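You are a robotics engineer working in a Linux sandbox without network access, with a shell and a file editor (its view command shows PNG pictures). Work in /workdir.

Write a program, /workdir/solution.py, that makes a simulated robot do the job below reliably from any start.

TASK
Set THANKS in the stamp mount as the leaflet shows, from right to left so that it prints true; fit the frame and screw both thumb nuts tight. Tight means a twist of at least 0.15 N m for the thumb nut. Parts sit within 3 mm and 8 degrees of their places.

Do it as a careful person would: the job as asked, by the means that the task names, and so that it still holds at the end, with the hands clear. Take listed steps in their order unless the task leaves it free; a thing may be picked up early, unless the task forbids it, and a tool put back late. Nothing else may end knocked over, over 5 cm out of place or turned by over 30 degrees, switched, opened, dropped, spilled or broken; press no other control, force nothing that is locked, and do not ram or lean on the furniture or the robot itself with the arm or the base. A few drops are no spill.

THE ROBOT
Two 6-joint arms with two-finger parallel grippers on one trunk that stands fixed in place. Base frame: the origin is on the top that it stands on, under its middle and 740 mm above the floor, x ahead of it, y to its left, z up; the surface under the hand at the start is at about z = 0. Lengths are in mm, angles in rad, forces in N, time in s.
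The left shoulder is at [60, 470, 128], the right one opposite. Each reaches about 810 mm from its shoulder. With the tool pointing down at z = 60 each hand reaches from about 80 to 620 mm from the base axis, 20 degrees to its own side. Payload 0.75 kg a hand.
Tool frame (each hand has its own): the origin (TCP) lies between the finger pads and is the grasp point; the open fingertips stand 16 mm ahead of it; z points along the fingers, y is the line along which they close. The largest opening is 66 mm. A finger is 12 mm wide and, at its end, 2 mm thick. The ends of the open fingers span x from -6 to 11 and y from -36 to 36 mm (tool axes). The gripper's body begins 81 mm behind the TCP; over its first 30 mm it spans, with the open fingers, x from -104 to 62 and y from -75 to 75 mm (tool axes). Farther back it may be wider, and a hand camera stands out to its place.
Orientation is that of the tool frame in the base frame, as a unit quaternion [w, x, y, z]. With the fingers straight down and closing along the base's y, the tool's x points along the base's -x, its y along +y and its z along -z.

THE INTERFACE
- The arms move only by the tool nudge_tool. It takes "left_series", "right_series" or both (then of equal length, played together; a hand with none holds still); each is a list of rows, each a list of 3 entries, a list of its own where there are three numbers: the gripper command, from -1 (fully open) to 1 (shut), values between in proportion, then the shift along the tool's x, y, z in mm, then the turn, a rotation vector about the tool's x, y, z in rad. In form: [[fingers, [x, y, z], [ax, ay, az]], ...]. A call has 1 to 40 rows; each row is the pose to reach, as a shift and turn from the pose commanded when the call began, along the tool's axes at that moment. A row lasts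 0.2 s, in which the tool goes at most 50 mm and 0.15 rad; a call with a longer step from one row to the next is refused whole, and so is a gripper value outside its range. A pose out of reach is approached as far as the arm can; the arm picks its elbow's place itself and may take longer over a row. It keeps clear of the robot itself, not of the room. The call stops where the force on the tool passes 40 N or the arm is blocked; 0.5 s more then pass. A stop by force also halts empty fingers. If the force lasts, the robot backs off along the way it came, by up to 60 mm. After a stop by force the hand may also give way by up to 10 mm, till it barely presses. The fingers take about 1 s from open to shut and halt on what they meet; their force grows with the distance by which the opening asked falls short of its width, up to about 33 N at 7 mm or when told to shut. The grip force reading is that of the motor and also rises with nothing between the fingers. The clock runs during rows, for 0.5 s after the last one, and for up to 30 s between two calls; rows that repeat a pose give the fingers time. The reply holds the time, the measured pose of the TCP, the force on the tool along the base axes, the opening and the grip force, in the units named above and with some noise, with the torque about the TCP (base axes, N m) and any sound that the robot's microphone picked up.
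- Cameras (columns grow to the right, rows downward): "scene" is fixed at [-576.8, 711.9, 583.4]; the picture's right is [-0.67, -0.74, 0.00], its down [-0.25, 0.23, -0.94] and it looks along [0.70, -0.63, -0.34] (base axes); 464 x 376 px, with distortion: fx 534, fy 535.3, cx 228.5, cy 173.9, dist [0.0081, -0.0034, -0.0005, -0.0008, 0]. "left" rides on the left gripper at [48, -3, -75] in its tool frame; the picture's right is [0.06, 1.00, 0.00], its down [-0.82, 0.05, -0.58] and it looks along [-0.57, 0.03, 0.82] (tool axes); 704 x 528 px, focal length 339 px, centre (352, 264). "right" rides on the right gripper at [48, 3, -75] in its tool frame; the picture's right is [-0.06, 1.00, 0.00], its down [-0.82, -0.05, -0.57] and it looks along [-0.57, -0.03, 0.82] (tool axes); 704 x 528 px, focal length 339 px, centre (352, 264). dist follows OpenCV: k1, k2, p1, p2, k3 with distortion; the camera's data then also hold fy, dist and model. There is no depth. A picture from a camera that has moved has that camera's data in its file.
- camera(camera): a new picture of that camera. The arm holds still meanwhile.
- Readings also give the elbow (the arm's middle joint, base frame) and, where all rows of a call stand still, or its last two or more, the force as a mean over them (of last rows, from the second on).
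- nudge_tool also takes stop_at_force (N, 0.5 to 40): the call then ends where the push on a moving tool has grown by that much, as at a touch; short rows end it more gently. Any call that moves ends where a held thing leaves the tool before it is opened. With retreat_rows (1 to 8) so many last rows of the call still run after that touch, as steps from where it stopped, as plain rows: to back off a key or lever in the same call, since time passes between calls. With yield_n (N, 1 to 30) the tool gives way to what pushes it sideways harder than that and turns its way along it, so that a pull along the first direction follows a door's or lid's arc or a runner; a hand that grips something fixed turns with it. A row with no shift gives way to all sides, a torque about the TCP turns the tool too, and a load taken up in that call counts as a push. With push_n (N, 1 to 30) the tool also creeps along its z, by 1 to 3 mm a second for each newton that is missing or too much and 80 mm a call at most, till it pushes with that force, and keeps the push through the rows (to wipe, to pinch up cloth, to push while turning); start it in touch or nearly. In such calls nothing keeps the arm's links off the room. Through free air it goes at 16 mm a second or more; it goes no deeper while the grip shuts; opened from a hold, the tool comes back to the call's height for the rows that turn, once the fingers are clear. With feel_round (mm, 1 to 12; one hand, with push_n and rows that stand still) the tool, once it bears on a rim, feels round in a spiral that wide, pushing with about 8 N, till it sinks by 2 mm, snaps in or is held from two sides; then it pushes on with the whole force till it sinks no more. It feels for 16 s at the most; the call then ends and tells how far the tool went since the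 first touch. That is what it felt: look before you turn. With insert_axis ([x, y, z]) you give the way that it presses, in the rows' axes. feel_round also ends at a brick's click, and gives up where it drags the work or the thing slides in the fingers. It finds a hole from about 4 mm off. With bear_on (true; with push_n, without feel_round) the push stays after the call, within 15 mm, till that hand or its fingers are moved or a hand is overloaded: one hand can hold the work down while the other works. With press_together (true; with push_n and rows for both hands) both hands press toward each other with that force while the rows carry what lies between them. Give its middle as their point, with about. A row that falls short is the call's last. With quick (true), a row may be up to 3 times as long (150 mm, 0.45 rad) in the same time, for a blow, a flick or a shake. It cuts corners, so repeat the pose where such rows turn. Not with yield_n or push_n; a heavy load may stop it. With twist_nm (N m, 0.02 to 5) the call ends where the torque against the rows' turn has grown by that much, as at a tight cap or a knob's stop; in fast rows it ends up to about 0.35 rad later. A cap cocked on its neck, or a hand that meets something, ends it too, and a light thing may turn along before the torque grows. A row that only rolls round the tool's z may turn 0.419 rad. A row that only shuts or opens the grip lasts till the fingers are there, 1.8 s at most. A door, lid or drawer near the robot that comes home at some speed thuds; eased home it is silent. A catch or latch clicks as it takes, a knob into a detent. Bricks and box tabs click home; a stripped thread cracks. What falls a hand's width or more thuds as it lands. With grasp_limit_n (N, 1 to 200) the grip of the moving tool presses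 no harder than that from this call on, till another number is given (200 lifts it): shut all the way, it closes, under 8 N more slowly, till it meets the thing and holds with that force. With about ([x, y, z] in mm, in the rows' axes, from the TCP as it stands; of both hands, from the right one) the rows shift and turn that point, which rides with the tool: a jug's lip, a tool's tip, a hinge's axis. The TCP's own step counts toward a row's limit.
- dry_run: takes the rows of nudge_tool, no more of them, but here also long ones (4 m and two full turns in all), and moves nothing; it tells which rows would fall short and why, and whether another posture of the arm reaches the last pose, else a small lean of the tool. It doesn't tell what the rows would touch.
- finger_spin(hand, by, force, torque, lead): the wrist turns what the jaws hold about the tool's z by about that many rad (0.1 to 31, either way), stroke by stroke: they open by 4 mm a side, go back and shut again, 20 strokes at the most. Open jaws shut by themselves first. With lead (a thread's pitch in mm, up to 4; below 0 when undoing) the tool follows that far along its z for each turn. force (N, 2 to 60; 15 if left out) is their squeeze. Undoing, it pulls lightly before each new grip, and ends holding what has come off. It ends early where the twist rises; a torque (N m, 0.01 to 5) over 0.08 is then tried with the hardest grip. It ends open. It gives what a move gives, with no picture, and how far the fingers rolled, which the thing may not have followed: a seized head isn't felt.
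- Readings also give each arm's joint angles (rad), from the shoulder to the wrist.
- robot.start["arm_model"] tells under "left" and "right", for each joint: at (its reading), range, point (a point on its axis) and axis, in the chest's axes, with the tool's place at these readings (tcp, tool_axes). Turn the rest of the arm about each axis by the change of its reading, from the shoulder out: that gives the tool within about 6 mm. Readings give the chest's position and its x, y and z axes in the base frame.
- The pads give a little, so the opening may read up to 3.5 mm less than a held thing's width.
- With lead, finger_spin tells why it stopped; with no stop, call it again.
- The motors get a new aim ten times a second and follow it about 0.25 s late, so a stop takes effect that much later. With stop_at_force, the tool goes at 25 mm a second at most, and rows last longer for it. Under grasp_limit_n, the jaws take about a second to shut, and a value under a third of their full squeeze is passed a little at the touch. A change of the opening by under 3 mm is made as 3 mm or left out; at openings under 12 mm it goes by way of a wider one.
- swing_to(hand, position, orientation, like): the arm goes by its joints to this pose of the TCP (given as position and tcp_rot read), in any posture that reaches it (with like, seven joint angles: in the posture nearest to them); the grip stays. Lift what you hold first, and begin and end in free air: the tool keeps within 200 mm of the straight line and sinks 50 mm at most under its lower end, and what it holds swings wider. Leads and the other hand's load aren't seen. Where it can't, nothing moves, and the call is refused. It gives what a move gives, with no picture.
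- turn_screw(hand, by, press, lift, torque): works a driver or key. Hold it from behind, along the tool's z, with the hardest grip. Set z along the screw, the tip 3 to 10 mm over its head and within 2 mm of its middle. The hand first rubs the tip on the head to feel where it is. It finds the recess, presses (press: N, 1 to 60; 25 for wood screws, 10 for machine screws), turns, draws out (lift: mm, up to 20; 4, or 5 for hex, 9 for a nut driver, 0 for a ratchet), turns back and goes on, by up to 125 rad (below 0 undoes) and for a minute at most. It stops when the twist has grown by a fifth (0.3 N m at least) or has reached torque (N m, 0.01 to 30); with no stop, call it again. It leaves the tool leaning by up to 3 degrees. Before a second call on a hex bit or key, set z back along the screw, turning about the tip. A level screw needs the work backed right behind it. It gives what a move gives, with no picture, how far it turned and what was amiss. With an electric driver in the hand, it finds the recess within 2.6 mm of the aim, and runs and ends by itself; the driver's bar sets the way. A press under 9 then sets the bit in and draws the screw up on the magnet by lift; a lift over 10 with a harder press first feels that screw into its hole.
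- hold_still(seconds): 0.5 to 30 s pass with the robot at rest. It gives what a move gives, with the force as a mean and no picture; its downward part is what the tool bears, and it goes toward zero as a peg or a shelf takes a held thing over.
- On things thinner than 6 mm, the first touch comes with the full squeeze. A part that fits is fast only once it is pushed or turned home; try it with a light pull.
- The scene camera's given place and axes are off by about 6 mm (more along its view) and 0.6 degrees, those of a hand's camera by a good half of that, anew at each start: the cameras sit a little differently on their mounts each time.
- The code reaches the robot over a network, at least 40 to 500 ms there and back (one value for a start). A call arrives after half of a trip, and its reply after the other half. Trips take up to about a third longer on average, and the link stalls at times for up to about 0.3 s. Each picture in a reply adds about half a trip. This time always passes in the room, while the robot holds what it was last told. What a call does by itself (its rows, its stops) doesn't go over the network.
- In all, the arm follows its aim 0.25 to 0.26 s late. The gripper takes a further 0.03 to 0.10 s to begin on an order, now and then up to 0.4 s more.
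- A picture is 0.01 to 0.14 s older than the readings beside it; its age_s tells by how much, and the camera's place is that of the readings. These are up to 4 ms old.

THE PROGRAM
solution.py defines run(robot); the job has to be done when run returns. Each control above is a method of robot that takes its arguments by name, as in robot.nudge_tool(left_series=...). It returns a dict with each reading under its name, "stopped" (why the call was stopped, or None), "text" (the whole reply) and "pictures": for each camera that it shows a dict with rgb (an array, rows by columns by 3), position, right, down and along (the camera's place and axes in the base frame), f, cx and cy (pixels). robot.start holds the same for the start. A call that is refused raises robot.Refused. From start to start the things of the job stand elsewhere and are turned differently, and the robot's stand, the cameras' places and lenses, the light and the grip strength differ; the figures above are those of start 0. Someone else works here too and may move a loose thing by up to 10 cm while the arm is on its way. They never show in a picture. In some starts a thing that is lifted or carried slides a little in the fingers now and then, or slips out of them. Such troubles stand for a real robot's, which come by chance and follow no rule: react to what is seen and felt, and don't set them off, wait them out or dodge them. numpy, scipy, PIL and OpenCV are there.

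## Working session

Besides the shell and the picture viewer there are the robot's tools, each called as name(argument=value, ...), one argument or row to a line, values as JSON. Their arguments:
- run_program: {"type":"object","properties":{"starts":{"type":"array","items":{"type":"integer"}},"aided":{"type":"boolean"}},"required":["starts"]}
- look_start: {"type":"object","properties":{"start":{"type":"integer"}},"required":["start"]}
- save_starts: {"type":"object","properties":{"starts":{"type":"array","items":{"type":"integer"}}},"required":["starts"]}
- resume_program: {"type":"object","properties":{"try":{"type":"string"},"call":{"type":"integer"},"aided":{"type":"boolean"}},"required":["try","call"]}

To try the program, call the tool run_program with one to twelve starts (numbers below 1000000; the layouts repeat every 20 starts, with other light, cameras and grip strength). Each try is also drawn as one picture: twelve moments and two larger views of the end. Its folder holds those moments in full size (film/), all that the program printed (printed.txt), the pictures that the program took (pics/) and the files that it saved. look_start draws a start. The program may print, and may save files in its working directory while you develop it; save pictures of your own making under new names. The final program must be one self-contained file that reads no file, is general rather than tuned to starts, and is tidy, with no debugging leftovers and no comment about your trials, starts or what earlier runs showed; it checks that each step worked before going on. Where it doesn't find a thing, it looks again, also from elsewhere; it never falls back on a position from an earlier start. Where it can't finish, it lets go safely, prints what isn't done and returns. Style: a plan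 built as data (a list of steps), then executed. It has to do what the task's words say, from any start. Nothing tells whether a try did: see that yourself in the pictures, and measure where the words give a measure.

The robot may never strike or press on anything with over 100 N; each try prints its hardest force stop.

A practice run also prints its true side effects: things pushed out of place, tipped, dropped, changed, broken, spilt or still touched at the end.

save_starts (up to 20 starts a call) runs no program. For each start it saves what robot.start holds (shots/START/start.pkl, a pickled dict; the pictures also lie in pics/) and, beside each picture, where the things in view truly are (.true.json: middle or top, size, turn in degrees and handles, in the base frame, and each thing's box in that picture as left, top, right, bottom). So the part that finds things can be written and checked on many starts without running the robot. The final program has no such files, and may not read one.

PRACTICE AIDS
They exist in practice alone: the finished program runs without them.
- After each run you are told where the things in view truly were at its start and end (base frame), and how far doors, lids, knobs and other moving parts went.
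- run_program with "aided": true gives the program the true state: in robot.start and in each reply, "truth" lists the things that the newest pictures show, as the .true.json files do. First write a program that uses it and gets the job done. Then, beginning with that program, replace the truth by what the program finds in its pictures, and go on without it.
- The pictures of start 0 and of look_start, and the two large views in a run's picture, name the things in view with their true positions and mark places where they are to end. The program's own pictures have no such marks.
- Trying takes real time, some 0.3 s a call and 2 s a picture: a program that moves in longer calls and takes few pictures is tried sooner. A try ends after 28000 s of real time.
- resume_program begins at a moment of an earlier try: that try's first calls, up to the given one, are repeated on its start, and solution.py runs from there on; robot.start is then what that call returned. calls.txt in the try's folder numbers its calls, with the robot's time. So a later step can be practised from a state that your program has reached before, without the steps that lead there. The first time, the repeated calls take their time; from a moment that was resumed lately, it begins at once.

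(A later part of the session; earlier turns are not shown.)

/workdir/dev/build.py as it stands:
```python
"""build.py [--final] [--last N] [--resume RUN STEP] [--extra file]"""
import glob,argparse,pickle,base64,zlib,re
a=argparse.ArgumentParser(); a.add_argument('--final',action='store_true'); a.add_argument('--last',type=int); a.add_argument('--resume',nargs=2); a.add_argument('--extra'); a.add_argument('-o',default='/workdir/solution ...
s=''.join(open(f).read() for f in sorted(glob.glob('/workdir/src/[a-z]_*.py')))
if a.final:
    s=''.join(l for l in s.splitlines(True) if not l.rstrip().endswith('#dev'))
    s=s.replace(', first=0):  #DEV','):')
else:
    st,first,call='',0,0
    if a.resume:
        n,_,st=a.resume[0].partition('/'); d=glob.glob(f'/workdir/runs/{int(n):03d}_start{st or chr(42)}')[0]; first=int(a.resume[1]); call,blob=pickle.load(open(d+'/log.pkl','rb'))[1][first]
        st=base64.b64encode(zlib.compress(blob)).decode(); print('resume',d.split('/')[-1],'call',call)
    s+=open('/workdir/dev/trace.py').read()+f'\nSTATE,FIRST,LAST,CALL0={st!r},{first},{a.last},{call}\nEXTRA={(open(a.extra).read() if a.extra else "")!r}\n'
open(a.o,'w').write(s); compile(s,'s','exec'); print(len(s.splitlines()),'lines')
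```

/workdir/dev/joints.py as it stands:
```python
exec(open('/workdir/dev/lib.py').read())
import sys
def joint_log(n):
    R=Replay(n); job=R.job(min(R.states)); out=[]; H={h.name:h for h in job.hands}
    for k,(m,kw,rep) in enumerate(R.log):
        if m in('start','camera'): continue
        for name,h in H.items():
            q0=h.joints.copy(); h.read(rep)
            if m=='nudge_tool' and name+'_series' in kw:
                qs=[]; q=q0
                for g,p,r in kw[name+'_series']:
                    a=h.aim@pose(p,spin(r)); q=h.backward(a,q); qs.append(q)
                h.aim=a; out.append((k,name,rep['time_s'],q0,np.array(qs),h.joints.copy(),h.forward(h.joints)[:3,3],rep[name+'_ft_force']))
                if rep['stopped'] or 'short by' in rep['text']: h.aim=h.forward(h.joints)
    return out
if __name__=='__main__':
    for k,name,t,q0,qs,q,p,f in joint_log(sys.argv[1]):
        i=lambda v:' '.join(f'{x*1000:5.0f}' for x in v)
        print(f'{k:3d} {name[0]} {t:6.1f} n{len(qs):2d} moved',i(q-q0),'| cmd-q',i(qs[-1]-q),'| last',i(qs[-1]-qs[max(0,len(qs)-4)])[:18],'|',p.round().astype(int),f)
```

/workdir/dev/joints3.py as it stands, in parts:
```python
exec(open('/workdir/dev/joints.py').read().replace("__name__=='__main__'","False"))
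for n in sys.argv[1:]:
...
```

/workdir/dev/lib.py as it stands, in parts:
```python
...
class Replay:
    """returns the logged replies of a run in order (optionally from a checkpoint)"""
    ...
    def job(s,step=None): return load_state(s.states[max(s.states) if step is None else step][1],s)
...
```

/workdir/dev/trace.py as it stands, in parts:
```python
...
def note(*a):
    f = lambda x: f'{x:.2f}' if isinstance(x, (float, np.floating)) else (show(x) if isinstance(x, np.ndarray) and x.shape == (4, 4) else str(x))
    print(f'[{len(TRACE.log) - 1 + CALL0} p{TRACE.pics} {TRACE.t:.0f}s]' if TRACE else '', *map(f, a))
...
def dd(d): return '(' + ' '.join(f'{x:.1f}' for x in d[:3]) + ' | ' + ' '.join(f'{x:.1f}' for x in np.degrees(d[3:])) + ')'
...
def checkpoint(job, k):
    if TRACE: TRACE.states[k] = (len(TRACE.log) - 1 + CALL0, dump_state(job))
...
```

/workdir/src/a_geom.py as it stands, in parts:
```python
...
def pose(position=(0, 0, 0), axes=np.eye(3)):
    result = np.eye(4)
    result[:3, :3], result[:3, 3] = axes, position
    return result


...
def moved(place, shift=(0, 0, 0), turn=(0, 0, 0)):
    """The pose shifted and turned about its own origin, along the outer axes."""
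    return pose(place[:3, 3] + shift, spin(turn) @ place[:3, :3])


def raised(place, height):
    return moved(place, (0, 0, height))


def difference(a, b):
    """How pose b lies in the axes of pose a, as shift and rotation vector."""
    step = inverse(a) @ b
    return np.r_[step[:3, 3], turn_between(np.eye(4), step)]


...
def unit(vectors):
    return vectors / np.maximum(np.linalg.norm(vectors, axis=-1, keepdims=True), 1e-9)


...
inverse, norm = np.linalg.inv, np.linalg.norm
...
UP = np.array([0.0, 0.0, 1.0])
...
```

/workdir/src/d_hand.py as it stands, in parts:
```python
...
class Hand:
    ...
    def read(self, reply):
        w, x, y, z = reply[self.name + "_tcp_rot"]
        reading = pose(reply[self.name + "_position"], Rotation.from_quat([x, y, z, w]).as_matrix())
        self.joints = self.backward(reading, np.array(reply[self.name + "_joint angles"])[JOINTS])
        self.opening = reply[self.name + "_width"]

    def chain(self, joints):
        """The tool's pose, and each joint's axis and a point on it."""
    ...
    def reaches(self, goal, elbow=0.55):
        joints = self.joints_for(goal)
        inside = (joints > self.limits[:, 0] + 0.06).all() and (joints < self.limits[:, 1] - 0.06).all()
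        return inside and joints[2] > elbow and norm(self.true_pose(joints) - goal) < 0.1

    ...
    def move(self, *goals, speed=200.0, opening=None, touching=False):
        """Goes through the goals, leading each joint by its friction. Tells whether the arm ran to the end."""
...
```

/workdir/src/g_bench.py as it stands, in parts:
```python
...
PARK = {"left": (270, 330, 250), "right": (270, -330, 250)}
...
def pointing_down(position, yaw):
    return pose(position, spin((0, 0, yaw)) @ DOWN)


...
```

```bash
cd /workdir && cut -c1-130 runs/007_start3/printed.txt | head -72; grep -n "hold\|rest" runs/006_start3/printed.txt | head
```

```text
arr 6.7 [335.0, -101.7, 93.1] [-2 -7  2 -2  7  8] cmd [0 0 0 0 0 0] [-5.9, -7.7, 0.5] [-0.22, 0.11, 0.01]
null 7.5 [335.2, -101.4, 93.1] [-2 -7  0 -2  7  6] cmd [0 0 0 0 0 0] [-4.6, -5.5, -0.4] [-0.24, 0.17, 0.01]
null 8.3 [335.2, -101.3, 93.1] [ 0 -7  0 -2  5  6] cmd [0 0 0 0 0 0] [-4.1, -5.2, 0.1] [-0.24, 0.12, 0.0]
null 9.2 [335.3, -101.2, 93.1] [ 0 -7  0 -2  5  6] cmd [0 0 0 0 0 0] [-3.1, -5.4, 1.3] [-0.22, 0.12, -0.02]
null 10.0 [335.4, -100.9, 93.2] [ 0 -7  0 -2  5  6] cmd [0 0 0 0 0 0] [-2.9, -4.5, 0.6] [-0.23, 0.14, -0.02]
null 10.8 [335.4, -100.8, 93.2] [ 0 -7  0 -2  5  6] cmd [0 0 0 0 0 0] [-4.4, -5.1, 0.6] [-0.17, 0.13, -0.02]
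null 11.7 [335.5, -100.7, 93.1] [ 0 -5 -2 -2  5  6] cmd [0 0 0 0 0 0] [-2.1, -5.1, 1.0] [-0.16, 0.15, -0.01]
hold 12.8 [335.5, -100.6, 93.1] [ 0 -5 -2 -2  5  6] cmd [0 0 0 0 0 0] [-3.4, -3.7, 1.0] [-0.15, 0.07, -0.04]
hold 13.9 [335.5, -100.5, 93.0] [ 0 -5 -2 -2  5  6] cmd [0 0 0 0 0 0] [-3.2, -3.9, 1.1] [-0.13, 0.13, -0.01]
hold 15.1 [335.6, -100.4, 93.0] [ 0 -5 -2 -2  5  6] cmd [0 0 0 0 0 0] [-2.7, -4.1, 0.8] [-0.17, 0.08, 0.0]
hold 16.3 [335.6, -100.5, 92.8] [ 0 -5 -2 -2  5  6] cmd [0 0 0 0 0 0] [-2.7, -3.2, 1.9] [-0.14, 0.06, 0.0]
hold 17.4 [335.6, -100.4, 92.7] [ 0 -5 -2 -2  5  6] cmd [0 0 0 0 0 0] [-3.0, -3.7, 1.9] [-0.11, 0.09, -0.03]
null4 19.0 [335.6, -100.3, 92.6] [ 0 -4 -2 -2  3  6] cmd [0 0 0 0 0 0] [-3.2, -3.7, 1.1] [-0.13, 0.08, -0.05]
null4 20.4 [335.6, -100.2, 92.5] [ 0 -4 -2 -2  3  6] cmd [0 0 0 0 0 0] [-1.7, -3.0, 0.2] [-0.1, 0.1, -0.02]
null4 21.9 [335.6, -100.1, 92.4] [ 0 -4 -4 -2  3  6] cmd [0 0 0 0 0 0] [-2.1, -2.9, 0.7] [-0.07, 0.04, -0.02]
null4 23.3 [335.7, -100.1, 92.3] [ 0 -4 -4 -2  3  6] cmd [0 0 0 0 0 0] [-2.2, -2.9, 0.9] [-0.1, -0.01, -0.01]
j1 24.3 [334.7, -100.9, 88.9] [ 0  3 -2 -2  5  6] cmd [ 0 10  0  0  0  0] [-6.4, -8.4, -0.9] [0.17, -0.17, 0.0]
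j1 25.4 [335.3, -100.0, 85.9] [ 0 10 -2 -2  0  6] cmd [ 0 20  0  0  0  0] [-2.2, -3.4, 1.4] [0.07, -0.1, 0.01]
j1 26.4 [334.6, -101.4, 80.3] [ 0 23 -2 -2  3  6] cmd [ 0 30  0  0  0  0] [-3.6, -7.1, -0.3] [0.22, -0.18, -0.02]
j1 27.4 [334.5, -101.7, 78.2] [ 0 26 -2 -2  3  6] cmd [ 0 34  0  0  0  0] [-3.7, -4.1, 0.6] [-0.09, 0.06, 0.0]
j1 28.5 [334.7, -101.4, 78.0] [ 0 28 -2 -2  3  6] cmd [ 0 38  0  0  0  0] [-1.7, -1.7, 2.4] [-0.24, 0.17, 0.0]
j1 29.5 [334.0, -100.6, 75.2] [ 0 33 -2  3  0  6] cmd [ 0 42  0  0  0  0] [-3.8, -4.3, 1.4] [0.03, -0.12, -0.01]
j1 30.5 [334.2, -101.4, 75.4] [ 0 33 -2 -1  3  1] cmd [ 0 20  0  0  0  0] [1.4, 0.5, -1.2] [0.08, 0.02, 0.01]
j1 31.5 [334.4, -101.0, 76.2] [ 0 31 -2 -1  3  1] cmd [0 0 0 0 0 0] [1.9, 3.8, -5.3] [0.2, -0.19, 0.03]
j1 32.6 [334.9, -100.8, 83.0] [ 0 16 -2 -1  5  1] cmd [  0 -10   0   0   0   0] [7.3, 9.1, -0.6] [-0.23, 0.11, -0.01]
j1 33.6 [334.9, -100.8, 83.3] [ 0 16 -2 -1  5  1] cmd [  0 -14   0   0   0   0] [2.1, 2.1, -3.9] [0.14, -0.2, 0.02]
j1 34.6 [334.6, -100.6, 84.0] [ 0 16 -2 -1  5  1] cmd [  0 -18   0   0   0   0] [0.7, 2.8, -5.3] [0.2, -0.19, 0.02]
j1 35.6 [335.1, -100.8, 87.2] [ 0  9 -4 -4  7  3] cmd [  0 -22   0   0   0   0] [6.5, 6.7, -2.0] [-0.08, 0.14, 0.0]
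j1 36.7 [334.7, -99.9, 87.2] [ 0  7 -2  1  3  1] cmd [0 0 0 0 0 0] [2.3, 3.8, -0.6] [0.0, -0.07, 0.02]
j2 37.7 [333.9, -101.3, 85.9] [0 7 2 1 3 1] cmd [0 0 6 0 0 0] [5.4, 7.0, 2.0] [-0.28, 0.12, -0.01]
j2 38.7 [333.4, -101.9, 84.7] [0 7 7 1 2 1] cmd [ 0  0 10  0  0  0] [3.0, 5.0, 1.5] [-0.18, 0.1, -0.01]
j2 39.7 [333.2, -102.2, 84.4] [0 7 9 1 2 1] cmd [ 0  0 14  0  0  0] [4.8, 5.6, 1.9] [-0.22, 0.17, 0.01]
j2 40.8 [333.4, -103.0, 84.2] [ 0  7 10 -2  2  1] cmd [ 0  0 18  0  0  0] [3.9, 3.6, 2.3] [0.12, 0.03, 0.01]
j2 41.8 [333.3, -103.0, 84.2] [ 0  7 10 -2  2  1] cmd [ 0  0 10  0  0  0] [-1.5, -0.9, -0.6] [0.12, -0.12, 0.0]
j2 42.8 [334.0, -102.4, 84.6] [ 0  7  7 -2  2  1] cmd [0 0 4 0 0 0] [0.7, 1.4, 0.8] [-0.24, 0.14, -0.03]
j2 43.8 [334.5, -101.9, 85.5] [ 0  7  5 -2  2  1] cmd [0 0 0 0 0 0] [-4.8, -5.7, -2.9] [0.04, -0.08, 0.04]
j2 44.9 [335.4, -100.9, 87.4] [ 0  7 -2 -2  5  1] cmd [ 0  0 -4  0  0  0] [-4.7, -7.5, -2.7] [0.22, -0.19, -0.03]
j2 45.9 [335.5, -100.7, 87.7] [ 0  7 -4 -2  5  1] cmd [ 0  0 -8  0  0  0] [-2.8, -4.6, -2.3] [-0.23, 0.13, 0.0]
j2 46.9 [336.3, -98.9, 89.5] [ 0  7 -9 -2  3  1] cmd [  0   0 -12   0   0   0] [-4.3, -6.5, -2.6] [0.08, -0.11, 0.0]
j2 48.0 [335.8, -99.8, 87.1] [ 0  7  0 -2 -2  1] cmd [0 0 0 0 0 0] [4.9, 6.5, 2.5] [-0.22, 0.15, -0.01]
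j4 49.0 [334.3, -99.9, 87.1] [0 7 0 3 2 1] cmd [0 0 0 0 4 0] [0.6, 0.7, -0.9] [0.18, -0.25, -0.01]
j4 50.0 [334.4, -101.2, 87.2] [ 0  7  0 -1  7  1] cmd [0 0 0 0 8 0] [-0.3, -1.1, -1.2] [0.17, -0.08, -0.02]
j4 51.1 [334.3, -101.2, 87.3] [ 0  7  0 -1  7  1] cmd [ 0  0  0  0 12  0] [4.3, 3.7, -0.2] [0.08, -0.01, 0.01]
j4 52.1 [332.9, -103.2, 87.5] [ 0  7  0 -1 19  1] cmd [ 0  0  0  0 16  0] [-4.8, -7.8, -2.7] [0.26, -0.2, 0.02]
j4 53.2 [334.1, -101.9, 87.6] [ 0  7 -2 -1 12  1] cmd [0 0 0 0 8 0] [-0.3, 0.4, 0.3] [-0.23, 0.1, -0.04]
j4 54.2 [334.1, -101.8, 87.7] [ 0  7 -2 -1 12  1] cmd [0 0 0 0 4 0] [-1.4, -3.2, -1.3] [-0.14, 0.06, 0.02]
j4 55.2 [334.9, -100.3, 87.8] [ 0  7 -4 -1  5  1] cmd [0 0 0 0 0 0] [2.3, 1.4, 0.5] [-0.25, 0.16, -0.03]
j4 56.3 [335.0, -100.3, 87.9] [ 0  7 -4 -1  5  1] cmd [ 0  0  0  0 -4  0] [-1.5, -3.2, -0.8] [-0.15, 0.05, 0.03]
j4 57.3 [335.1, -100.1, 88.0] [ 0  7 -4 -1  5  1] cmd [ 0  0  0  0 -8  0] [-4.7, -6.2, -1.4] [-0.01, 0.0, -0.02]
j4 58.3 [336.4, -98.5, 88.3] [ 0  7 -4 -1 -5  1] cmd [  0   0   0   0 -12   0] [0.1, -0.5, 1.2] [-0.21, 0.1, -0.03]
j4 59.4 [335.5, -99.7, 88.1] [ 0  7 -4 -1  3  1] cmd [0 0 0 0 0 0] [0.4, -0.9, -0.4] [0.24, -0.18, -0.07]
j0 60.4 [335.4, -99.8, 88.1] [ 0  7 -4 -1  3  1] cmd [2 0 0 0 0 0] [-1.0, -2.0, -1.0] [0.23, -0.24, 0.03]
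j0 61.5 [334.7, -99.7, 88.3] [ 2  7 -4 -1  5  1] cmd [4 0 0 0 0 0] [-2.0, -4.1, -2.4] [0.2, -0.2, 0.03]
j0 62.6 [334.0, -98.9, 88.2] [ 3  7 -4 -1  5  1] cmd [6 0 0 0 0 0] [2.9, 3.2, 1.1] [-0.11, 0.03, 0.01]
j0 63.6 [333.6, -98.7, 88.1] [ 5  7 -4 -1  5  1] cmd [8 0 0 0 0 0] [0.4, -0.2, -0.2] [-0.05, 0.03, 0.02]
j0 64.7 [333.6, -98.7, 88.1] [ 5  7 -4 -1  5  1] cmd [4 0 0 0 0 0] [1.4, 3.9, 0.9] [-0.13, 0.04, 0.02]
j0 65.7 [334.9, -99.7, 88.0] [ 0  7 -4 -1  5 -1] cmd [0 0 0 0 0 0] [-0.9, -0.7, 0.0] [-0.07, 0.04, -0.02]
j0 66.7 [335.2, -99.9, 88.0] [ 0  7 -4 -1  5  1] cmd [-2  0  0  0  0  0] [-0.3, 0.1, 0.2] [-0.01, 0.04, 0.04]
j0 67.7 [336.0, -100.8, 87.9] [-2  7 -4 -1  5  1] cmd [-4  0  0  0  0  0] [2.6, 2.6, 0.9] [-0.11, 0.05, -0.01]
j0 68.8 [336.0, -100.8, 87.9] [-2  7 -4 -1  3  1] cmd [0 0 0 0 0 0] [2.7, 3.5, 1.5] [-0.14, 0.04, -0.02]
j3 69.8 [335.9, -100.9, 87.8] [-2  7 -4 -1  3  1] cmd [0 0 0 3 0 0] [1.2, 1.7, 0.1] [0.0, -0.03, 0.0]
j3 70.8 [335.5, -100.6, 87.8] [-2  7 -4 -1  3  1] cmd [0 0 0 6 0 0] [-0.4, -1.4, -1.2] [0.09, -0.08, 0.04]
j3 71.8 [334.6, -99.8, 87.9] [ 2  7 -4 -1  5  5] cmd [0 0 0 9 0 0] [3.2, 2.4, 0.0] [0.0, 0.0, 0.01]
j3 72.9 [333.6, -99.1, 86.7] [ 2  7  2  4 -2  5] cmd [ 0  0  0 12  0  0] [4.8, 5.5, 1.8] [-0.25, 0.12, 0.02]
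j3 73.9 [333.6, -99.1, 86.7] [ 2  7  2  4 -2  5] cmd [0 0 0 6 0 0] [1.0, 0.8, -1.2] [0.04, -0.06, 0.02]
j3 74.9 [333.6, -99.2, 86.7] [ 2  7  2  4 -2  5] cmd [0 0 0 3 0 0] [0.5, 2.6, -0.6] [0.04, -0.1, 0.0]
j3 75.9 [333.8, -99.4, 86.7] [ 0  5  2  4 -2  3] cmd [0 0 0 0 0 0] [-1.0, -0.6, -0.3] [0.08, -0.12, -0.01]
j3 77.0 [335.4, -100.8, 86.8] [ 0  5  2 -4 -2  5] cmd [ 0  0  0 -3  0  0] [0.7, 1.0, -1.3] [0.23, -0.09, -0.03]
j3 78.0 [335.4, -100.8, 86.8] [ 0  5  2 -6 -2  5] cmd [ 0  0  0 -6  0  0] [-0.8, -0.9, -1.2] [0.14, -0.05, -0.05]
j3 79.0 [335.4, -100.8, 86.9] [ 0  5  2 -6 -2  5] cmd [0 0 0 0 0 0] [-0.5, -2.3, -1.4] [0.12, -0.13, -0.01]
```

```bash
cd /workdir && cat > dev/x_fric.py <<'E'
checkpoint(job,0)
rng=np.random.default_rng(1)
for hand in job.hands:
    g=pointing_down(PARK[hand.name],0); q=Rotation.from_matrix(g[:3,:3]).as_quat()
    r=job.robot.swing_to(hand=hand.name,position=list(map(float,g[:3,3])),orientation=[float(q[3]),*map(float,q[:3])])
    hand.read(r); hand.aim=g; note(hand.name,dd(difference(g,hand.tool)),r['text'][-300:])
    hand.lead*=0
for hand in job.hands:
    sg=1 if hand.name=='left' else -1
    for k in range(8 if sg==1 else 14):
        while True:
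            g=pointing_down((rng.uniform(150,400),sg*rng.uniform(-50,300),75),rng.uniform(-3,3))
            if hand.reaches(raised(g,60)): break
        hand.move(raised(g,60),touching=True)
        hand.move(g,touching=True,speed=60)
        d=rng.normal(size=2); d*=25/norm(d)
        hand.move(moved(g,(*d,0)),touching=True,speed=60)
        hand.move(raised(g,55),touching=True,speed=100)
    hand.move(pointing_down(PARK[hand.name],0),touching=True)
E
python3 dev/build.py --extra dev/x_fric.py
```

```text
819 lines
```

run_program(
  starts=[1,2,4,5],
)

```text
start 1: the program ran to its end; ended at 262 s after 100 calls; force stops 0; side effects: none; picture: runs/009_start1/film.png
truly, at the start (base frame, mm): letter t block middle [387.0, -154.0, 14.0], turned -12.0 degrees; letter h block middle [97.0, -214.0, 14.0], turned -45.0 degrees; letter a block middle [414.0, -37.0, 14.0], turned -71.0 degrees; letter n block middle [251.0, -335.0, 14.0], turned -157.0 degrees; letter k block middle [378.0, 164.0, 14.0], turned -23.0 degrees; letter s block middle [86.0, 2.0, 14.0], turned -49.0 degrees; metal frame middle [185.0, -86.0, 14.0], turned -88.0 degrees; thumb nut middle [164.0, 128.0, 6.0], turned 116.0 degrees; thumb nut middle [195.0, 67.0, 6.0], turned -17.0 degrees; letter o block middle [389.0, 60.0, 14.0], turned -94.0 degrees; letter u block middle [385.0, -96.0, 14.0], turned -87.0 degrees; stamp mount middle [285.0, -70.0, 20.0], turned -90.0 degrees; frame rest middle [185.0, -86.0, 6.0], turned -88.0 degrees; leaflet middle [573.0, -132.0, 133.0], turned -90.0 degrees; yellow ribbon spool middle [392.0, 436.0, 42.0], turned 0.0 degrees
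truly, at the end (base frame, mm): letter t block middle [387.0, -154.0, 14.0], turned -12.0 degrees; letter h block middle [97.0, -214.0, 14.0], turned -45.0 degrees; letter a block middle [414.0, -37.0, 14.0], turned -71.0 degrees; letter n block middle [251.0, -335.0, 14.0], turned -157.0 degrees; letter k block middle [378.0, 164.0, 14.0], turned -23.0 degrees; letter s block middle [86.0, 2.0, 14.0], turned -49.0 degrees; metal frame middle [185.0, -86.0, 14.0], turned -88.0 degrees; thumb nut middle [164.0, 128.0, 6.0], turned 116.0 degrees; thumb nut middle [195.0, 67.0, 6.0], turned -17.0 degrees; yellow ribbon spool middle [392.0, 436.0, 42.0], turned 0.0 degrees; spool rest middle [392.0, 540.0, 18.0], turned -90.0 degrees; letter u block middle [385.0, -96.0, 14.0], turned -87.0 degrees; stamp mount middle [285.0, -70.0, 20.0], turned -90.0 degrees; frame rest middle [185.0, -86.0, 6.0], turned -88.0 degrees; letter o block middle [389.0, 60.0, 14.0], turned -94.0 degrees; leaflet middle [573.0, -132.0, 133.0], turned -90.0 degrees
[1 p0 2s] left (-2.7 -2.3 5.3 | -0.7 1.0 -0.0) .4, -3.4, -2.9]
right_moment: [0.2, -0.1, -0.01]
right_width: 66.1
right_grasp_force: 0.1
right_joint angles: [0.895, 0.234, 0.0, 1.304, -0.002, 1.618, 0.894]
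right_elbow: [140.1, -370.9, 406.0]
chest position: [-0.2, 0.3, 127.9]
chest axes: [[1.0, 0.0001, 0.0], [-0.0001, 1.0, 0.0], [0.0, 0.0, 1.0]]
[2 p0 3s] right (-3.4 3.1 4.8 | 0.5 0.6 0.0) 6.0, 6.0, 3.9]
right_moment: [0.12, -0.22, -0.02]
right_width: 66.1
right_grasp_force: 0.1
right_joint angles: [0.592, -0.326, 0.0, 1.852, -0.002, 1.632, 0.59]
right_elbow: [26.8, -491.9, 431.0]
chest position: [-0.2, 0.3, 127.9]
chest axes: [[1.0, -0.0001, 0.0], [0.0001, 1.0, 0.0], [0.0, 0.0, 1.0]]
[100 p0 262s] END cpu 3.47

start 2: the program ran to its end; ended at 239 s after 100 calls; force stops 0; side effects: none; picture: runs/009_start2/film.png
truly, at the start (base frame, mm): letter t block middle [405.0, 144.0, 14.0], turned 99.0 degrees; letter h block middle [502.0, -311.0, 14.0], turned 65.0 degrees; letter a block middle [164.0, 9.0, 14.0], turned 142.0 degrees; letter n block middle [368.0, -383.0, 14.0], turned -108.0 degrees; letter k block middle [392.0, 64.0, 14.0], turned 54.0 degrees; letter s block middle [397.0, 203.0, 14.0], turned 45.0 degrees; metal frame middle [241.0, -117.0, 14.0], turned -90.0 degrees; thumb nut middle [155.0, 70.0, 6.0], turned 95.0 degrees; thumb nut middle [427.0, -10.0, 6.0], turned 83.0 degrees; stamp mount middle [335.0, -70.0, 20.0], turned -90.0 degrees; letter u block middle [435.0, -96.0, 14.0], turned -87.0 degrees; letter o block middle [439.0, 60.0, 14.0], turned -94.0 degrees; frame rest middle [241.0, -117.0, 6.0], turned -90.0 degrees; leaflet middle [584.0, 17.0, 133.0], turned -91.0 degrees; wooden rod middle [238.0, 436.0, 20.0], turned 90.0 degrees; rod rest middle [238.0, 433.0, 11.0], turned -90.0 degrees
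truly, at the end (base frame, mm): letter t block middle [405.0, 144.0, 14.0], turned 99.0 degrees; letter h block middle [502.0, -311.0, 14.0], turned 65.0 degrees; letter a block middle [164.0, 9.0, 14.0], turned 142.0 degrees; letter n block middle [368.0, -383.0, 14.0], turned -108.0 degrees; letter k block middle [392.0, 64.0, 14.0], turned 54.0 degrees; letter s block middle [397.0, 203.0, 14.0], turned 45.0 degrees; metal frame middle [241.0, -117.0, 14.0], turned -90.0 degrees; thumb nut middle [155.0, 70.0, 6.0], turned 95.0 degrees; thumb nut middle [427.0, -10.0, 6.0], turned 83.0 degrees; wooden rod middle [238.0, 436.0, 20.0], turned 90.0 degrees; rod rest middle [238.0, 433.0, 11.0], turned -90.0 degrees; frame rest middle [241.0, -117.0, 6.0], turned -90.0 degrees; stamp mount middle [335.0, -70.0, 20.0], turned -90.0 degrees; spool rest middle [442.0, 540.0, 18.0], turned -90.0 degrees; letter u block middle [435.0, -96.0, 14.0], turned -87.0 degrees; letter o block middle [439.0, 60.0, 14.0], turned -94.0 degrees
[1 p0 2s] left (-2.2 -3.1 5.5 | -0.9 1.0 0.1) e: [2.1, 2.0, 1.7]
right_moment: [-0.23, 0.1, -0.01]
right_width: 66.0
right_grasp_force: 0.0
right_joint angles: [0.92, 0.365, 0.0, 1.11, 0.002, 1.679, 0.916]
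right_elbow: [159.0, -340.9, 386.9]
chest position: [0.1, 0.0, 128.2]
chest axes: [[1.0, 0.0001, 0.0], [-0.0001, 1.0, 0.0], [0.0, 0.0, 1.0]]
[2 p0 3s] right (-1.8 2.7 4.7 | 0.8 1.3 -0.1) : [6.6, 4.5, 5.1]
right_moment: [-0.12, 0.25, -0.01]
right_width: 66.0
right_grasp_force: 0.1
right_joint angles: [0.592, -0.323, 0.0, 1.85, 0.002, 1.642, 0.59]
right_elbow: [28.1, -491.9, 431.1]
chest position: [0.1, 0.0, 128.2]
chest axes: [[1.0, -0.0001, 0.0], [0.0001, 1.0, 0.0], [0.0, 0.0, 1.0]]
[100 p0 239s] END cpu 3.55

start 4: the program ran to its end; ended at 269 s after 100 calls; force stops 0; side effects: none; picture: runs/009_start4/film.png
truly, at the start (base frame, mm): letter t block middle [152.0, -215.0, 14.0], turned 7.0 degrees; letter h block middle [439.0, -149.0, 14.0], turned -151.0 degrees; letter a block middle [419.0, -210.0, 14.0], turned -41.0 degrees; letter n block middle [468.0, -50.0, 14.0], turned -169.0 degrees; letter k block middle [259.0, -196.0, 14.0], turned -130.0 degrees; letter s block middle [466.0, 10.0, 14.0], turned -140.0 degrees; metal frame middle [248.0, 37.0, 14.0], turned -97.0 degrees; thumb nut middle [279.0, 246.0, 6.0], turned 130.0 degrees; thumb nut middle [472.0, -258.0, 6.0], turned 174.0 degrees; red ribbon spool middle [442.0, 488.0, 42.0], turned 0.0 degrees; yellow ribbon spool middle [442.0, 436.0, 42.0], turned 0.0 degrees; blue ribbon spool middle [442.0, 540.0, 42.0], turned 0.0 degrees; green ribbon spool middle [442.0, 592.0, 42.0], turned 0.0 degrees; dispenser cradle middle [335.0, 540.0, 29.0], turned -90.0 degrees; spool rest middle [442.0, 540.0, 18.0], turned -90.0 degrees; orange ribbon spool middle [442.0, 644.0, 42.0], turned 0.0 degrees
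truly, at the end (base frame, mm): letter t block middle [152.0, -215.0, 14.0], turned 7.0 degrees; letter h block middle [439.0, -149.0, 14.0], turned -151.0 degrees; letter a block middle [419.0, -210.0, 14.0], turned -41.0 degrees; letter n block middle [468.0, -50.0, 14.0], turned -169.0 degrees; letter k block middle [259.0, -196.0, 14.0], turned -130.0 degrees; letter s block middle [466.0, 10.0, 14.0], turned -140.0 degrees; metal frame middle [248.0, 37.0, 14.0], turned -97.0 degrees; thumb nut middle [279.0, 246.0, 6.0], turned 130.0 degrees; thumb nut middle [472.0, -258.0, 6.0], turned 174.0 degrees; wooden rod middle [238.0, 436.0, 20.0], turned 90.0 degrees; rod rest middle [238.0, 433.0, 11.0], turned -90.0 degrees; yellow ribbon spool middle [442.0, 436.0, 42.0], turned 0.0 degrees; red ribbon spool middle [442.0, 488.0, 42.0], turned 0.0 degrees; dispenser cradle middle [335.0, 540.0, 29.0], turned -90.0 degrees; blue ribbon spool middle [442.0, 540.0, 42.0], turned 0.0 degrees; stamp mount middle [335.0, -70.0, 20.0], turned -90.0 degrees
[1 p0 2s] left (-2.3 -0.5 4.5 | -0.5 1.3 0.1) _force: [-0.8, 1.3, 1.9]
right_moment: [-0.2, 0.13, -0.02]
right_width: 66.0
right_grasp_force: 0.1
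right_joint angles: [0.628, -0.234, 0.0, 1.625, 0.0, 1.761, 0.628]
right_elbow: [50.0, -477.1, 433.9]
chest position: [-0.0, 0.1, 127.9]
chest axes: [[1.0, 0.0, 0.0], [0.0, 1.0, 0.0], [0.0, 0.0, 1.0]]
[2 p0 3s] right (-1.7 2.4 4.8 | 0.8 1.1 0.0) _force: [5.3, 6.0, 3.4]
right_moment: [-0.15, 0.08, -0.03]
right_width: 66.0
right_grasp_force: 0.0
right_joint angles: [0.592, -0.326, 0.0, 1.852, 0.0, 1.641, 0.592]
right_elbow: [27.0, -492.1, 430.9]
chest position: [-0.0, 0.1, 127.9]
chest axes: [[1.0, 0.0, 0.0], [0.0, 1.0, 0.0], [0.0, 0.0, 1.0]]
[100 p0 269s] END cpu 3.61

start 5: the program ran to its end; ended at 251 s after 100 calls; force stops 0; side effects: none; picture: runs/009_start5/film.png
truly, at the start (base frame, mm): letter t block middle [386.0, -220.0, 14.0], turned 168.0 degrees; letter h block middle [114.0, -263.0, 14.0], turned 47.0 degrees; letter a block middle [323.0, 102.0, 14.0], turned -115.0 degrees; letter n block middle [380.0, -390.0, 14.0], turned -131.0 degrees; letter k block middle [362.0, 173.0, 14.0], turned -25.0 degrees; letter s block middle [181.0, -356.0, 14.0], turned 85.0 degrees; metal frame middle [191.0, -96.0, 14.0], turned -92.0 degrees; thumb nut middle [126.0, -79.0, 6.0], turned 127.0 degrees; thumb nut middle [266.0, -311.0, 6.0], turned 53.0 degrees; letter u block middle [385.0, -146.0, 14.0], turned -87.0 degrees; letter o block middle [389.0, 10.0, 14.0], turned -94.0 degrees; leaflet middle [535.0, -140.0, 133.0], turned -89.0 degrees; stamp mount middle [285.0, -120.0, 20.0], turned -90.0 degrees; frame rest middle [191.0, -96.0, 6.0], turned -92.0 degrees; wooden rod middle [188.0, 386.0, 20.0], turned 90.0 degrees; yellow ribbon spool middle [392.0, 386.0, 42.0], turned 0.0 degrees
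truly, at the end (base frame, mm): letter t block middle [386.0, -220.0, 14.0], turned 168.0 degrees; letter h block middle [114.0, -263.0, 14.0], turned 47.0 degrees; letter a block middle [323.0, 102.0, 14.0], turned -115.0 degrees; letter n block middle [380.0, -390.0, 14.0], turned -131.0 degrees; letter k block middle [362.0, 173.0, 14.0], turned -25.0 degrees; letter s block middle [181.0, -356.0, 14.0], turned 85.0 degrees; metal frame middle [191.0, -96.0, 14.0], turned -92.0 degrees; thumb nut middle [126.0, -79.0, 6.0], turned 127.0 degrees; thumb nut middle [266.0, -311.0, 6.0], turned 53.0 degrees; wooden rod middle [188.0, 386.0, 20.0], turned 90.0 degrees; yellow ribbon spool middle [392.0, 386.0, 42.0], turned 0.0 degrees; rod rest middle [188.0, 383.0, 11.0], turned -90.0 degrees; red ribbon spool middle [392.0, 438.0, 42.0], turned 0.0 degrees; dispenser cradle middle [285.0, 490.0, 29.0], turned -90.0 degrees; spool rest middle [392.0, 490.0, 18.0], turned -90.0 degrees; stamp mount middle [285.0, -120.0, 20.0], turned -90.0 degrees
[1 p0 2s] left (-2.1 -2.5 5.3 | -0.8 1.3 0.2) rce: [0.1, 0.7, 0.6]
right_moment: [-0.01, -0.07, 0.01]
right_width: 66.1
right_grasp_force: 0.2
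right_joint angles: [0.67, -0.016, 0.0, 1.435, 0.002, 1.733, 0.668]
right_elbow: [102.9, -435.9, 429.1]
chest position: [-0.1, -0.0, 128.1]
chest axes: [[1.0, 0.0, 0.0], [0.0, 1.0, 0.0], [0.0, 0.0, 1.0]]
[2 p0 3s] right (-1.6 3.0 5.7 | 0.8 1.3 0.2) orce: [5.2, 4.5, 4.8]
right_moment: [-0.1, 0.21, -0.02]
right_width: 66.1
right_grasp_force: 0.1
right_joint angles: [0.593, -0.323, 0.0, 1.852, 0.002, 1.641, 0.595]
right_elbow: [28.0, -492.1, 431.2]
chest position: [-0.1, -0.0, 128.1]
chest axes: [[1.0, 0.0, 0.0], [0.0, 1.0, 0.0], [0.0, 0.0, 1.0]]
[100 p0 251s] END cpu 3.50
```

```bash
cd /workdir && python3 - <<'E'
p='dev/joints.py'; s=open(p).read()
s=s.replace("            if m=='nudge_tool' and","            if m=='swing_to' and kw['hand']==name: h.aim=pose(kw['position'],Rotation.from_quat(np.roll(kw['orientation'],-1)).as_matrix())\n            if m=='nudge_tool' and")
open(p,'w').write(s)
E
cat > dev/joints4.py <<'E'
exec(open('/workdir/dev/joints.py').read().replace("__name__=='__main__'","False"))
ALL=[]
for n in sys.argv[1:]:
  R=Replay(n); job=R.job(min(R.states)); H={h.name:h for h in job.hands}; L=joint_log(n)
  for arm in('right','left'):
    h=H[arm]; rows=[]
    for k,name,t,q0,qs,q,p,f in L:
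        if name!=arm or len(qs)<4: continue
        place,axes,piv=h.chain(q)
        seq=np.vstack([q0,qs]); last=qs[-1]-qs[-4]; last2=qs[-1]-qs[-3]
        ok=(abs(last)>0.006)&(np.sign(last)==np.sign(last2))&((np.sign(q-q0)==np.sign(last))&(abs(q-q0)>0.005)|(abs(last)>0.04))
        r=lambda a,b:norm(a[:2]-b[:2])*np.sign((a[:2]-b[:2])@(place[:2,3]-piv[0,:2]))/500
        rows.append((np.sign(last)*ok,(qs[-1]-q)*1000,r(piv[2],piv[1]),r(place[:3,3],piv[2]),last2*1000))
    S,Y,U,F,V=map(np.array,zip(*rows)); ALL.append((S,Y,U,F,V)); out=f'{n} {arm[0]} '
    for j in range(6):
        m=S[:,j]!=0; s=S[m,j]; cols=[s,s*0+1]
        if j==1: cols+=[(U+F)[m]-0.9,s*((U+F)[m]-0.9)]
        if m.sum()<4: out+=' -'; continue
        A=np.array(cols).T; x=np.linalg.lstsq(A,Y[m,j],rcond=None)[0]; out+=f'| {x.round(1)} ±{np.std(Y[m,j]-A@x):.1f} '
    print(out)
S,Y,U,F,V=(np.concatenate(a) for a in zip(*ALL))
for j in range(6):
    m=S[:,j]!=0; s=S[m,j]; A=np.array([s,s*0+1,U[m],F[m]-.6,s*U[m],s*(F[m]-.6),V[m,j]/10]).T; x=np.linalg.lstsq(A,Y[m,j],rcond=None)[0]; print(j,m.sum(),x.round(1),np.std(Y[m,j]-A@x).round(1), 'idle',Y[~m,j].mean().round(1),Y[~m,j].std().round(1))
print(U.min(),U.max(),F.min(),F.max())
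E
python3 dev/joints4.py 9/1 9/2 9/4 9/5; python3 dev/joints.py 9/1 | head -50 | cut -c1-130
```

```text
9/1 r | [ 2.7 -0.2] ±2.7 | [ 18.9 -22.6 -25.9  14.8] ±3.6 | [ 8.8 -5.6] ±5.6  -| [ 3.8 -0.9] ±4.6 | [ 4.  -1.1] ±5.0 
9/1 l | [ 3.5 -1.1] ±3.0 | [ 16.5 -23.8 -28.2   6. ] ±2.8 | [ 8.2 -4.6] ±5.2  -| [ 3.8 -1.3] ±5.4 | [ 4.5 -1.5] ±4.3 
9/2 r | [ 2.9 -0.3] ±1.7 | [ 18.4 -23.1 -26.   10.9] ±2.0 | [ 7.6 -5.6] ±3.5  -| [ 3.9 -1. ] ±3.4 | [ 4.4 -1. ] ±3.6 
9/2 l | [2.9 0.5] ±1.2 | [ 20.4 -24.  -26.4  16.1] ±1.9 | [ 7.8 -4.8] ±2.5  -| [ 2.8 -1.6] ±2.6 | [3.5 0. ] ±3.0 
9/4 r | [ 3. -0.] ±1.5 | [ 17.6 -23.  -27.2  17.4] ±2.1 | [ 7.3 -5.1] ±3.0  -| [ 3.6 -1.1] ±3.1 | [3.6 0.2] ±3.1 
9/4 l | [2.7 0.2] ±1.4 | [ 18.2 -22.9 -25.7  19.7] ±1.7 | [ 8.3 -5.3] ±3.2  -| [ 4.7 -1.7] ±3.2 | [3.4 1.7] ±3.3 
9/5 r | [ 3.2 -0.5] ±2.0 | [ 20.6 -24.5 -27.7  24.4] ±2.2 | [ 7.  -4.3] ±5.1  -| [ 4.4 -1.8] ±4.0 | [ 3.9 -0.2] ±3.9 
9/5 l | [2.5 0.6] ±1.4 | [ 19.8 -23.5 -25.6  18.3] ±2.8 | [ 8.9 -5.1] ±3.9  -| [ 4.5 -2.5] ±3.8 | [3.7 1.9] ±3.5 
0 228 [ 1.9 -0.5  2.4  1.8  1.  -9.9  0.3] 2.0 idle -0.2 2.4
1 302 [ 13.4 -13.1 -29.9   2.8  15.7   4.4   0.2] 2.8 idle -16.8 12.8
2 329 [  7.5  -7.9   3.2 -44.4   1.4  12.9   0.3] 4.1 idle -1.7 4.9
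3 0 [0. 0. 0. 0. 0. 0. 0.] nan idle 0.3 1.6
4 274 [ 1.6  1.2 -3.4 38.9  4.3 -0.   0.7] 3.7 idle -1.0 3.4
5 254 [ 3.   0.1 -0.1  5.6  1.2  8.4  0.2] 3.6 idle -0.1 3.9
-0.08145608324253927 0.5507229194405434 0.48839211332071736 0.59438711611587
  3 l    8.1 n19 moved   118   142   237    -2  -403 -2011 | cmd-q     4     2    -2    -0    -0    -2 | last     7    13    11  |
  4 l   10.7 n 9 moved     2    92   123    -1  -213    -0 | cmd-q     2     1    -0     1    -3    -1 | last     1    19    18  |
  5 l   12.8 n 6 moved    13   -52    79     0    -3    10 | cmd-q    -1   -25     6     1    -6    -1 | last     4   -26    28  |
  6 l   15.0 n 7 moved   -14   -12  -172     0   195   -13 | cmd-q     3   -20   -20     1     4     1 | last    -3    -3   -51  |
  7 l   19.0 n16 moved   158    23   -67     2    23  1742 | cmd-q     1    -0   -15    -0     1     5 | last    11     3    -7  |
  8 l   21.5 n 8 moved     3    90   103    -1  -204     5 | cmd-q    -2    -2     5     1    -5    -0 | last     0    21    19  |
  9 l   23.5 n 6 moved   -78     7     1    -0    -3   -80 | cmd-q    -6    -4    -2     1    -2    -3 | last   -28     2    -1  |
 10 l   25.7 n 7 moved    78   -68   -90    -1   191    81 | cmd-q    -2   -24   -16     2     0    -1 | last    19   -19   -30  |
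 11 l   27.9 n 7 moved     7   393  -551    -0   136  -462 | cmd-q    -3    -8    -7     2    -3   -10 | last     1   100  -157  |
 12 l   30.4 n 8 moved     1    57   117     0  -184    -2 | cmd-q    -3    -5    -5     2     3    -8 | last    -1    13    19  |
 13 l   32.4 n 6 moved    41    41   -57    -0    25    41 | cmd-q     3    -4   -14     2     2    -1 | last    15    13   -25  |
 14 l   34.6 n 7 moved   -42   -62   -45     1   138   -49 | cmd-q    -3   -40   -10     1     3    -0 | last   -11   -23   -18  |
 15 l   37.1 n 8 moved   284   267  -490     5   190   727 | cmd-q     5    -7   -21    -3    12     5 | last    50    74  -142  |
 16 l   39.5 n 8 moved     1    38   113    -2  -152    -1 | cmd-q     3   -13    14    -1   -15     6 | last     1     7    22  |
 17 l   41.5 n 6 moved    49     5    18     1    -8    48 | cmd-q     3   -25     7    -3   -11     7 | last    17    -6     7  |
 18 l   43.8 n 7 moved   -43    -1  -136     1   165   -43 | cmd-q    -2   -48    -1    -4    -9     2 | last   -11    -7   -42  |
 19 l   46.2 n 8 moved  -177   -53    72    -1   -26   313 | cmd-q    -1   -39   -15    -2     3     5 | last   -36   -12     1  |
 20 l   48.4 n 7 moved    -1     4   129    -1  -173     1 | cmd-q     0    -7    -3    -2    -1     4 | last    -0     1    29  |
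 21 l   50.4 n 6 moved     7    98  -160     1    70     7 | cmd-q     4   -10   -12    -3     2     8 | last     4    31   -61  |
 22 l   52.6 n 7 moved    -6   -94    37    -0    85    -6 | cmd-q    -1   -46    -6    -3     5     3 | last    -2   -32     2  |
 23 l   56.1 n13 moved  -102  -290   422    -3  -138 -1343 | cmd-q    -3   -38    -0    -1    -3    -9 | last   -12   -30    34  |
 24 l   58.3 n 7 moved    -0    36   105    -1  -171    -3 | cmd-q    -3   -11    12    -0   -11    -6 | last    -1     8    27  |
 25 l   60.3 n 6 moved   -56     7    12     0    -3   -53 | cmd-q    -5   -25    10    -0   -11   -11 | last   -20    -5     6  |
 26 l   62.5 n 7 moved    47   -35   -94     2   154    44 | cmd-q     6   -41   -11    -3     2     4 | last    13   -16   -31  |
 27 l   67.4 n20 moved   244  -283   352    -3   -81  2716 | cmd-q     5   -32     2     1    -1     8 | last    47   -45    43  |
 28 l   69.4 n 6 moved    75   -53    45    -0    -3   599 | cmd-q    -2   -35     7     1    -1    -2 | last    18   -14    12  |
 29 l   71.9 n 8 moved     1    53   127     1  -205     0 | cmd-q    -2    -4    -1     0     1    -2 | last    -0    12    23  |
 30 l   73.9 n 6 moved   -73    10    -4     0    -0   -70 | cmd-q    -6    -7    -7    -0     3    -8 | last   -26     2    -4  |
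 31 l   76.1 n 7 moved    70   -58   -94    -1   186    69 | cmd-q     1   -35   -11     0     1    -1 | last    18   -19   -30  |
 32 l   80.6 n18 moved    84    43  -105     3    34 -1816 | cmd-q     2    -4   -12    -2    -0    -3 | last     5     3    -8  |
 33 l   83.1 n 8 moved     0    77   102    -0  -188    -2 | cmd-q     2    -1     3    -1    -9    -1 | last     0    18    19  |
 34 l   85.0 n 6 moved   -64     1    24     0    -9   -62 | cmd-q    -4   -20     3    -2    -6    -8 | last   -23    -6     8  |
 35 l   87.2 n 7 moved    64   -41  -117     1   180    58 | cmd-q     2   -35   -10    -2     0     4 | last    16   -15   -36  |
 36 l   90.1 n10 moved  -677  -377   -16    -3   383  -429 | cmd-q   -13   -28   -18     1    11   -15 | last  -123   -15   -51  |
 37 r   93.8 n14 moved   212   633  -349     1  -275  1646 | cmd-q     3    -5   -15    -1    -5     6 | last    12    61   -55  |
 38 r   96.2 n 8 moved     1    62    96    -1  -176     4 | cmd-q     2    -6     8     0    -7     2 | last     1    13    18  |
 39 r   98.2 n 6 moved    36   -22    91     2   -35    33 | cmd-q     4   -41     5    -1    -4     8 | last    14   -21    31  |
 40 r  100.5 n 7 moved   -35    -0  -177    -2   191   -36 | cmd-q     1   -40   -13     1    -1     5 | last    -8    -5   -54  |
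 41 r  103.2 n 9 moved    63  -322   388    -1   -90   741 | cmd-q     4   -36     7     2    -2     4 | last    14   -59    56  |
 42 r  105.6 n 8 moved     0    45   128    -0  -203     0 | cmd-q     4     1    -3     2     1     3 | last     1    12    23  |
 43 r  107.6 n 6 moved    11    75   -81    -0    18    10 | cmd-q     1    -1   -18     2     8     2 | last     4    24   -34  |
 44 r  109.8 n 7 moved    -3  -112   -26     1   174    -1 | cmd-q    -5   -39    -2     2    -6    -5 | last    -2   -35   -11  |
 45 r  114.7 n20 moved    96   377  -549    -1   155 -2378 | cmd-q     3    -3   -20     2    12   -10 | last    12    65  -107  |
 46 r  118.1 n13 moved    37   302  -531     2   219 -1411 | cmd-q     2   -10   -10     0     1    -3 | last     3    34   -63  |
 47 r  120.5 n 8 moved     1    18   157    -1  -183    -4 | cmd-q     1   -12     6     1    -4     2 | last     0     4    27  |
 48 r  122.5 n 6 moved    39    46   -71     2    33    41 | cmd-q     3    -1   -27    -0     9     1 | last    14    16   -35  |
 49 r  124.8 n 7 moved   -37   -28   -61    -1   129   -38 | cmd-q    -1   -46   -17     0     5    -1 | last    -9   -14   -28  |
 50 r  127.6 n 9 moved  -380  -607   894    -2  -312  -823 | cmd-q    -4   -32    -0     2    -1    -6 | last   -84   -79    85  |
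 51 r  129.8 n 7 moved    -3    45   110    -1  -182    -3 | cmd-q    -1    -3     6     3    -9    -3 | last    -1    13    27  |
 52 r  131.8 n 6 moved    20   -31    89     2   -22    19 | cmd-q     5   -39    10     1   -11     4 | last     9   -23    32  |
numpy/_core/_methods.py:222: RuntimeWarning: Degrees of freedom <= 0 for slice
  ret = _var(a, axis=axis, dtype=dtype, out=out, ddof=ddof,
numpy/_core/_methods.py:180: RuntimeWarning: invalid value encountered in divide
  arrmean = um.true_divide(arrmean, div, out=arrmean,
numpy/_core/_methods.py:214: RuntimeWarning: invalid value encountered in scalar divide
  ret = ret.dtype.type(ret / rcount)
```

```bash
cd /workdir && cat > dev/joints5.py <<'E'
exec(open('/workdir/dev/joints.py').read().replace("__name__=='__main__'","False"))
for n in sys.argv[1:]:
  R=Replay(n); job=R.job(min(R.states)); H={h.name:h for h in job.hands}; L=joint_log(n); rows=[]
  for k,name,t,q0,qs,q,p,f in L:
        if len(qs)<4: continue
        h=H[name]; place,axes,piv=h.chain(q)
        last=qs[-1]-qs[-4]; last2=qs[-1]-qs[-3]
        ok=(abs(last)>0.006)&(np.sign(last)==np.sign(last2))&((np.sign(q-q0)==np.sign(last))&(abs(q-q0)>0.005)|(abs(last)>0.04)); s=np.sign(last)
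        U=(piv[2,:2]-piv[1,:2])@unit(place[:2,3]-piv[0,:2])/500
        model=np.array([0,-13.5-29.5*U,-5.2,0,-1.3,0])+s*[3,13.3+15.7*U,7.8,3,3.9,4]
        e=((qs[-1]-q)*1000-model)/1000
        J=np.vstack([np.cross(axes,place[:3,3]-piv).T,axes.T]); rad=np.r_[unit(place[:2,3]-piv[0,:2]),0]; tan=np.cross(UP,rad)
        pl=J@(e*[0,1,1,0,1,0]); ta=J@(e*[1,0,0,0,0,1]); a=ok[[1,2,4]].all(); b=ok[[0,5]].all()
        rows.append([pl[:3]@rad if a else np.nan,pl[2] if a else np.nan,pl[3:]@tan*1000 if a else np.nan,ta[:3]@tan if b else np.nan,ta[5]*1000 if b else np.nan])
  A=np.array(rows); m=np.nanmean(A,0); A-=m
  print(n,'mean',m,'sd',np.nanstd(A,0),'ac1',np.nanmean(A[1:]*A[:-1],0)/np.nanvar(A,0),'ac2',np.nanmean(A[2:]*A[:-2],0)/np.nanvar(A,0),'ac4',np.nanmean(A[4:]*A[:-4],0)/np.nanvar(A,0))
E
python3 dev/joints5.py 9/1 9/2 9/4 9/5
```

```text
9/1 mean [-0.08  0.07  0.35  0.05  0.42] sd [0.81 0.9  2.34 0.92 3.25] ac1 [-0.04 -0.02  0.04  0.05 -0.1 ] ac2 [-0.12 -0.18 -0.16  0.04  0.2 ] ac4 [-0.34 -0.09  0.17  0.07  0.08]
9/2 mean [-0.1  -0.03  0.15 -0.11  0.26] sd [0.49 0.61 2.59 0.54 2.91] ac1 [-0.28  0.17  0.06  0.13 -0.12] ac2 [ 0.04 -0.27 -0.45  0.01 -0.15] ac4 [ 0.06  0.1   0.37  0.05 -0.17]
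9/4 mean [-0.04 -0.12  0.56 -0.02  0.51] sd [0.56 0.9  3.01 0.49 2.94] ac1 [-0.3   0.24  0.17 -0.    0.23] ac2 [ 0.07 -0.31 -0.31 -0.06  0.37] ac4 [0.19 0.24 0.34 0.19 0.25]
9/5 mean [-0.13 -0.12 -0.28 -0.16  0.29] sd [0.57 0.75 2.39 0.64 3.08] ac1 [-0.05  0.11 -0.07  0.4   0.16] ac2 [-0.33 -0.11  0.04  0.25  0.32] ac4 [-0.01 -0.06 -0.3  -0.15  0.13]
```

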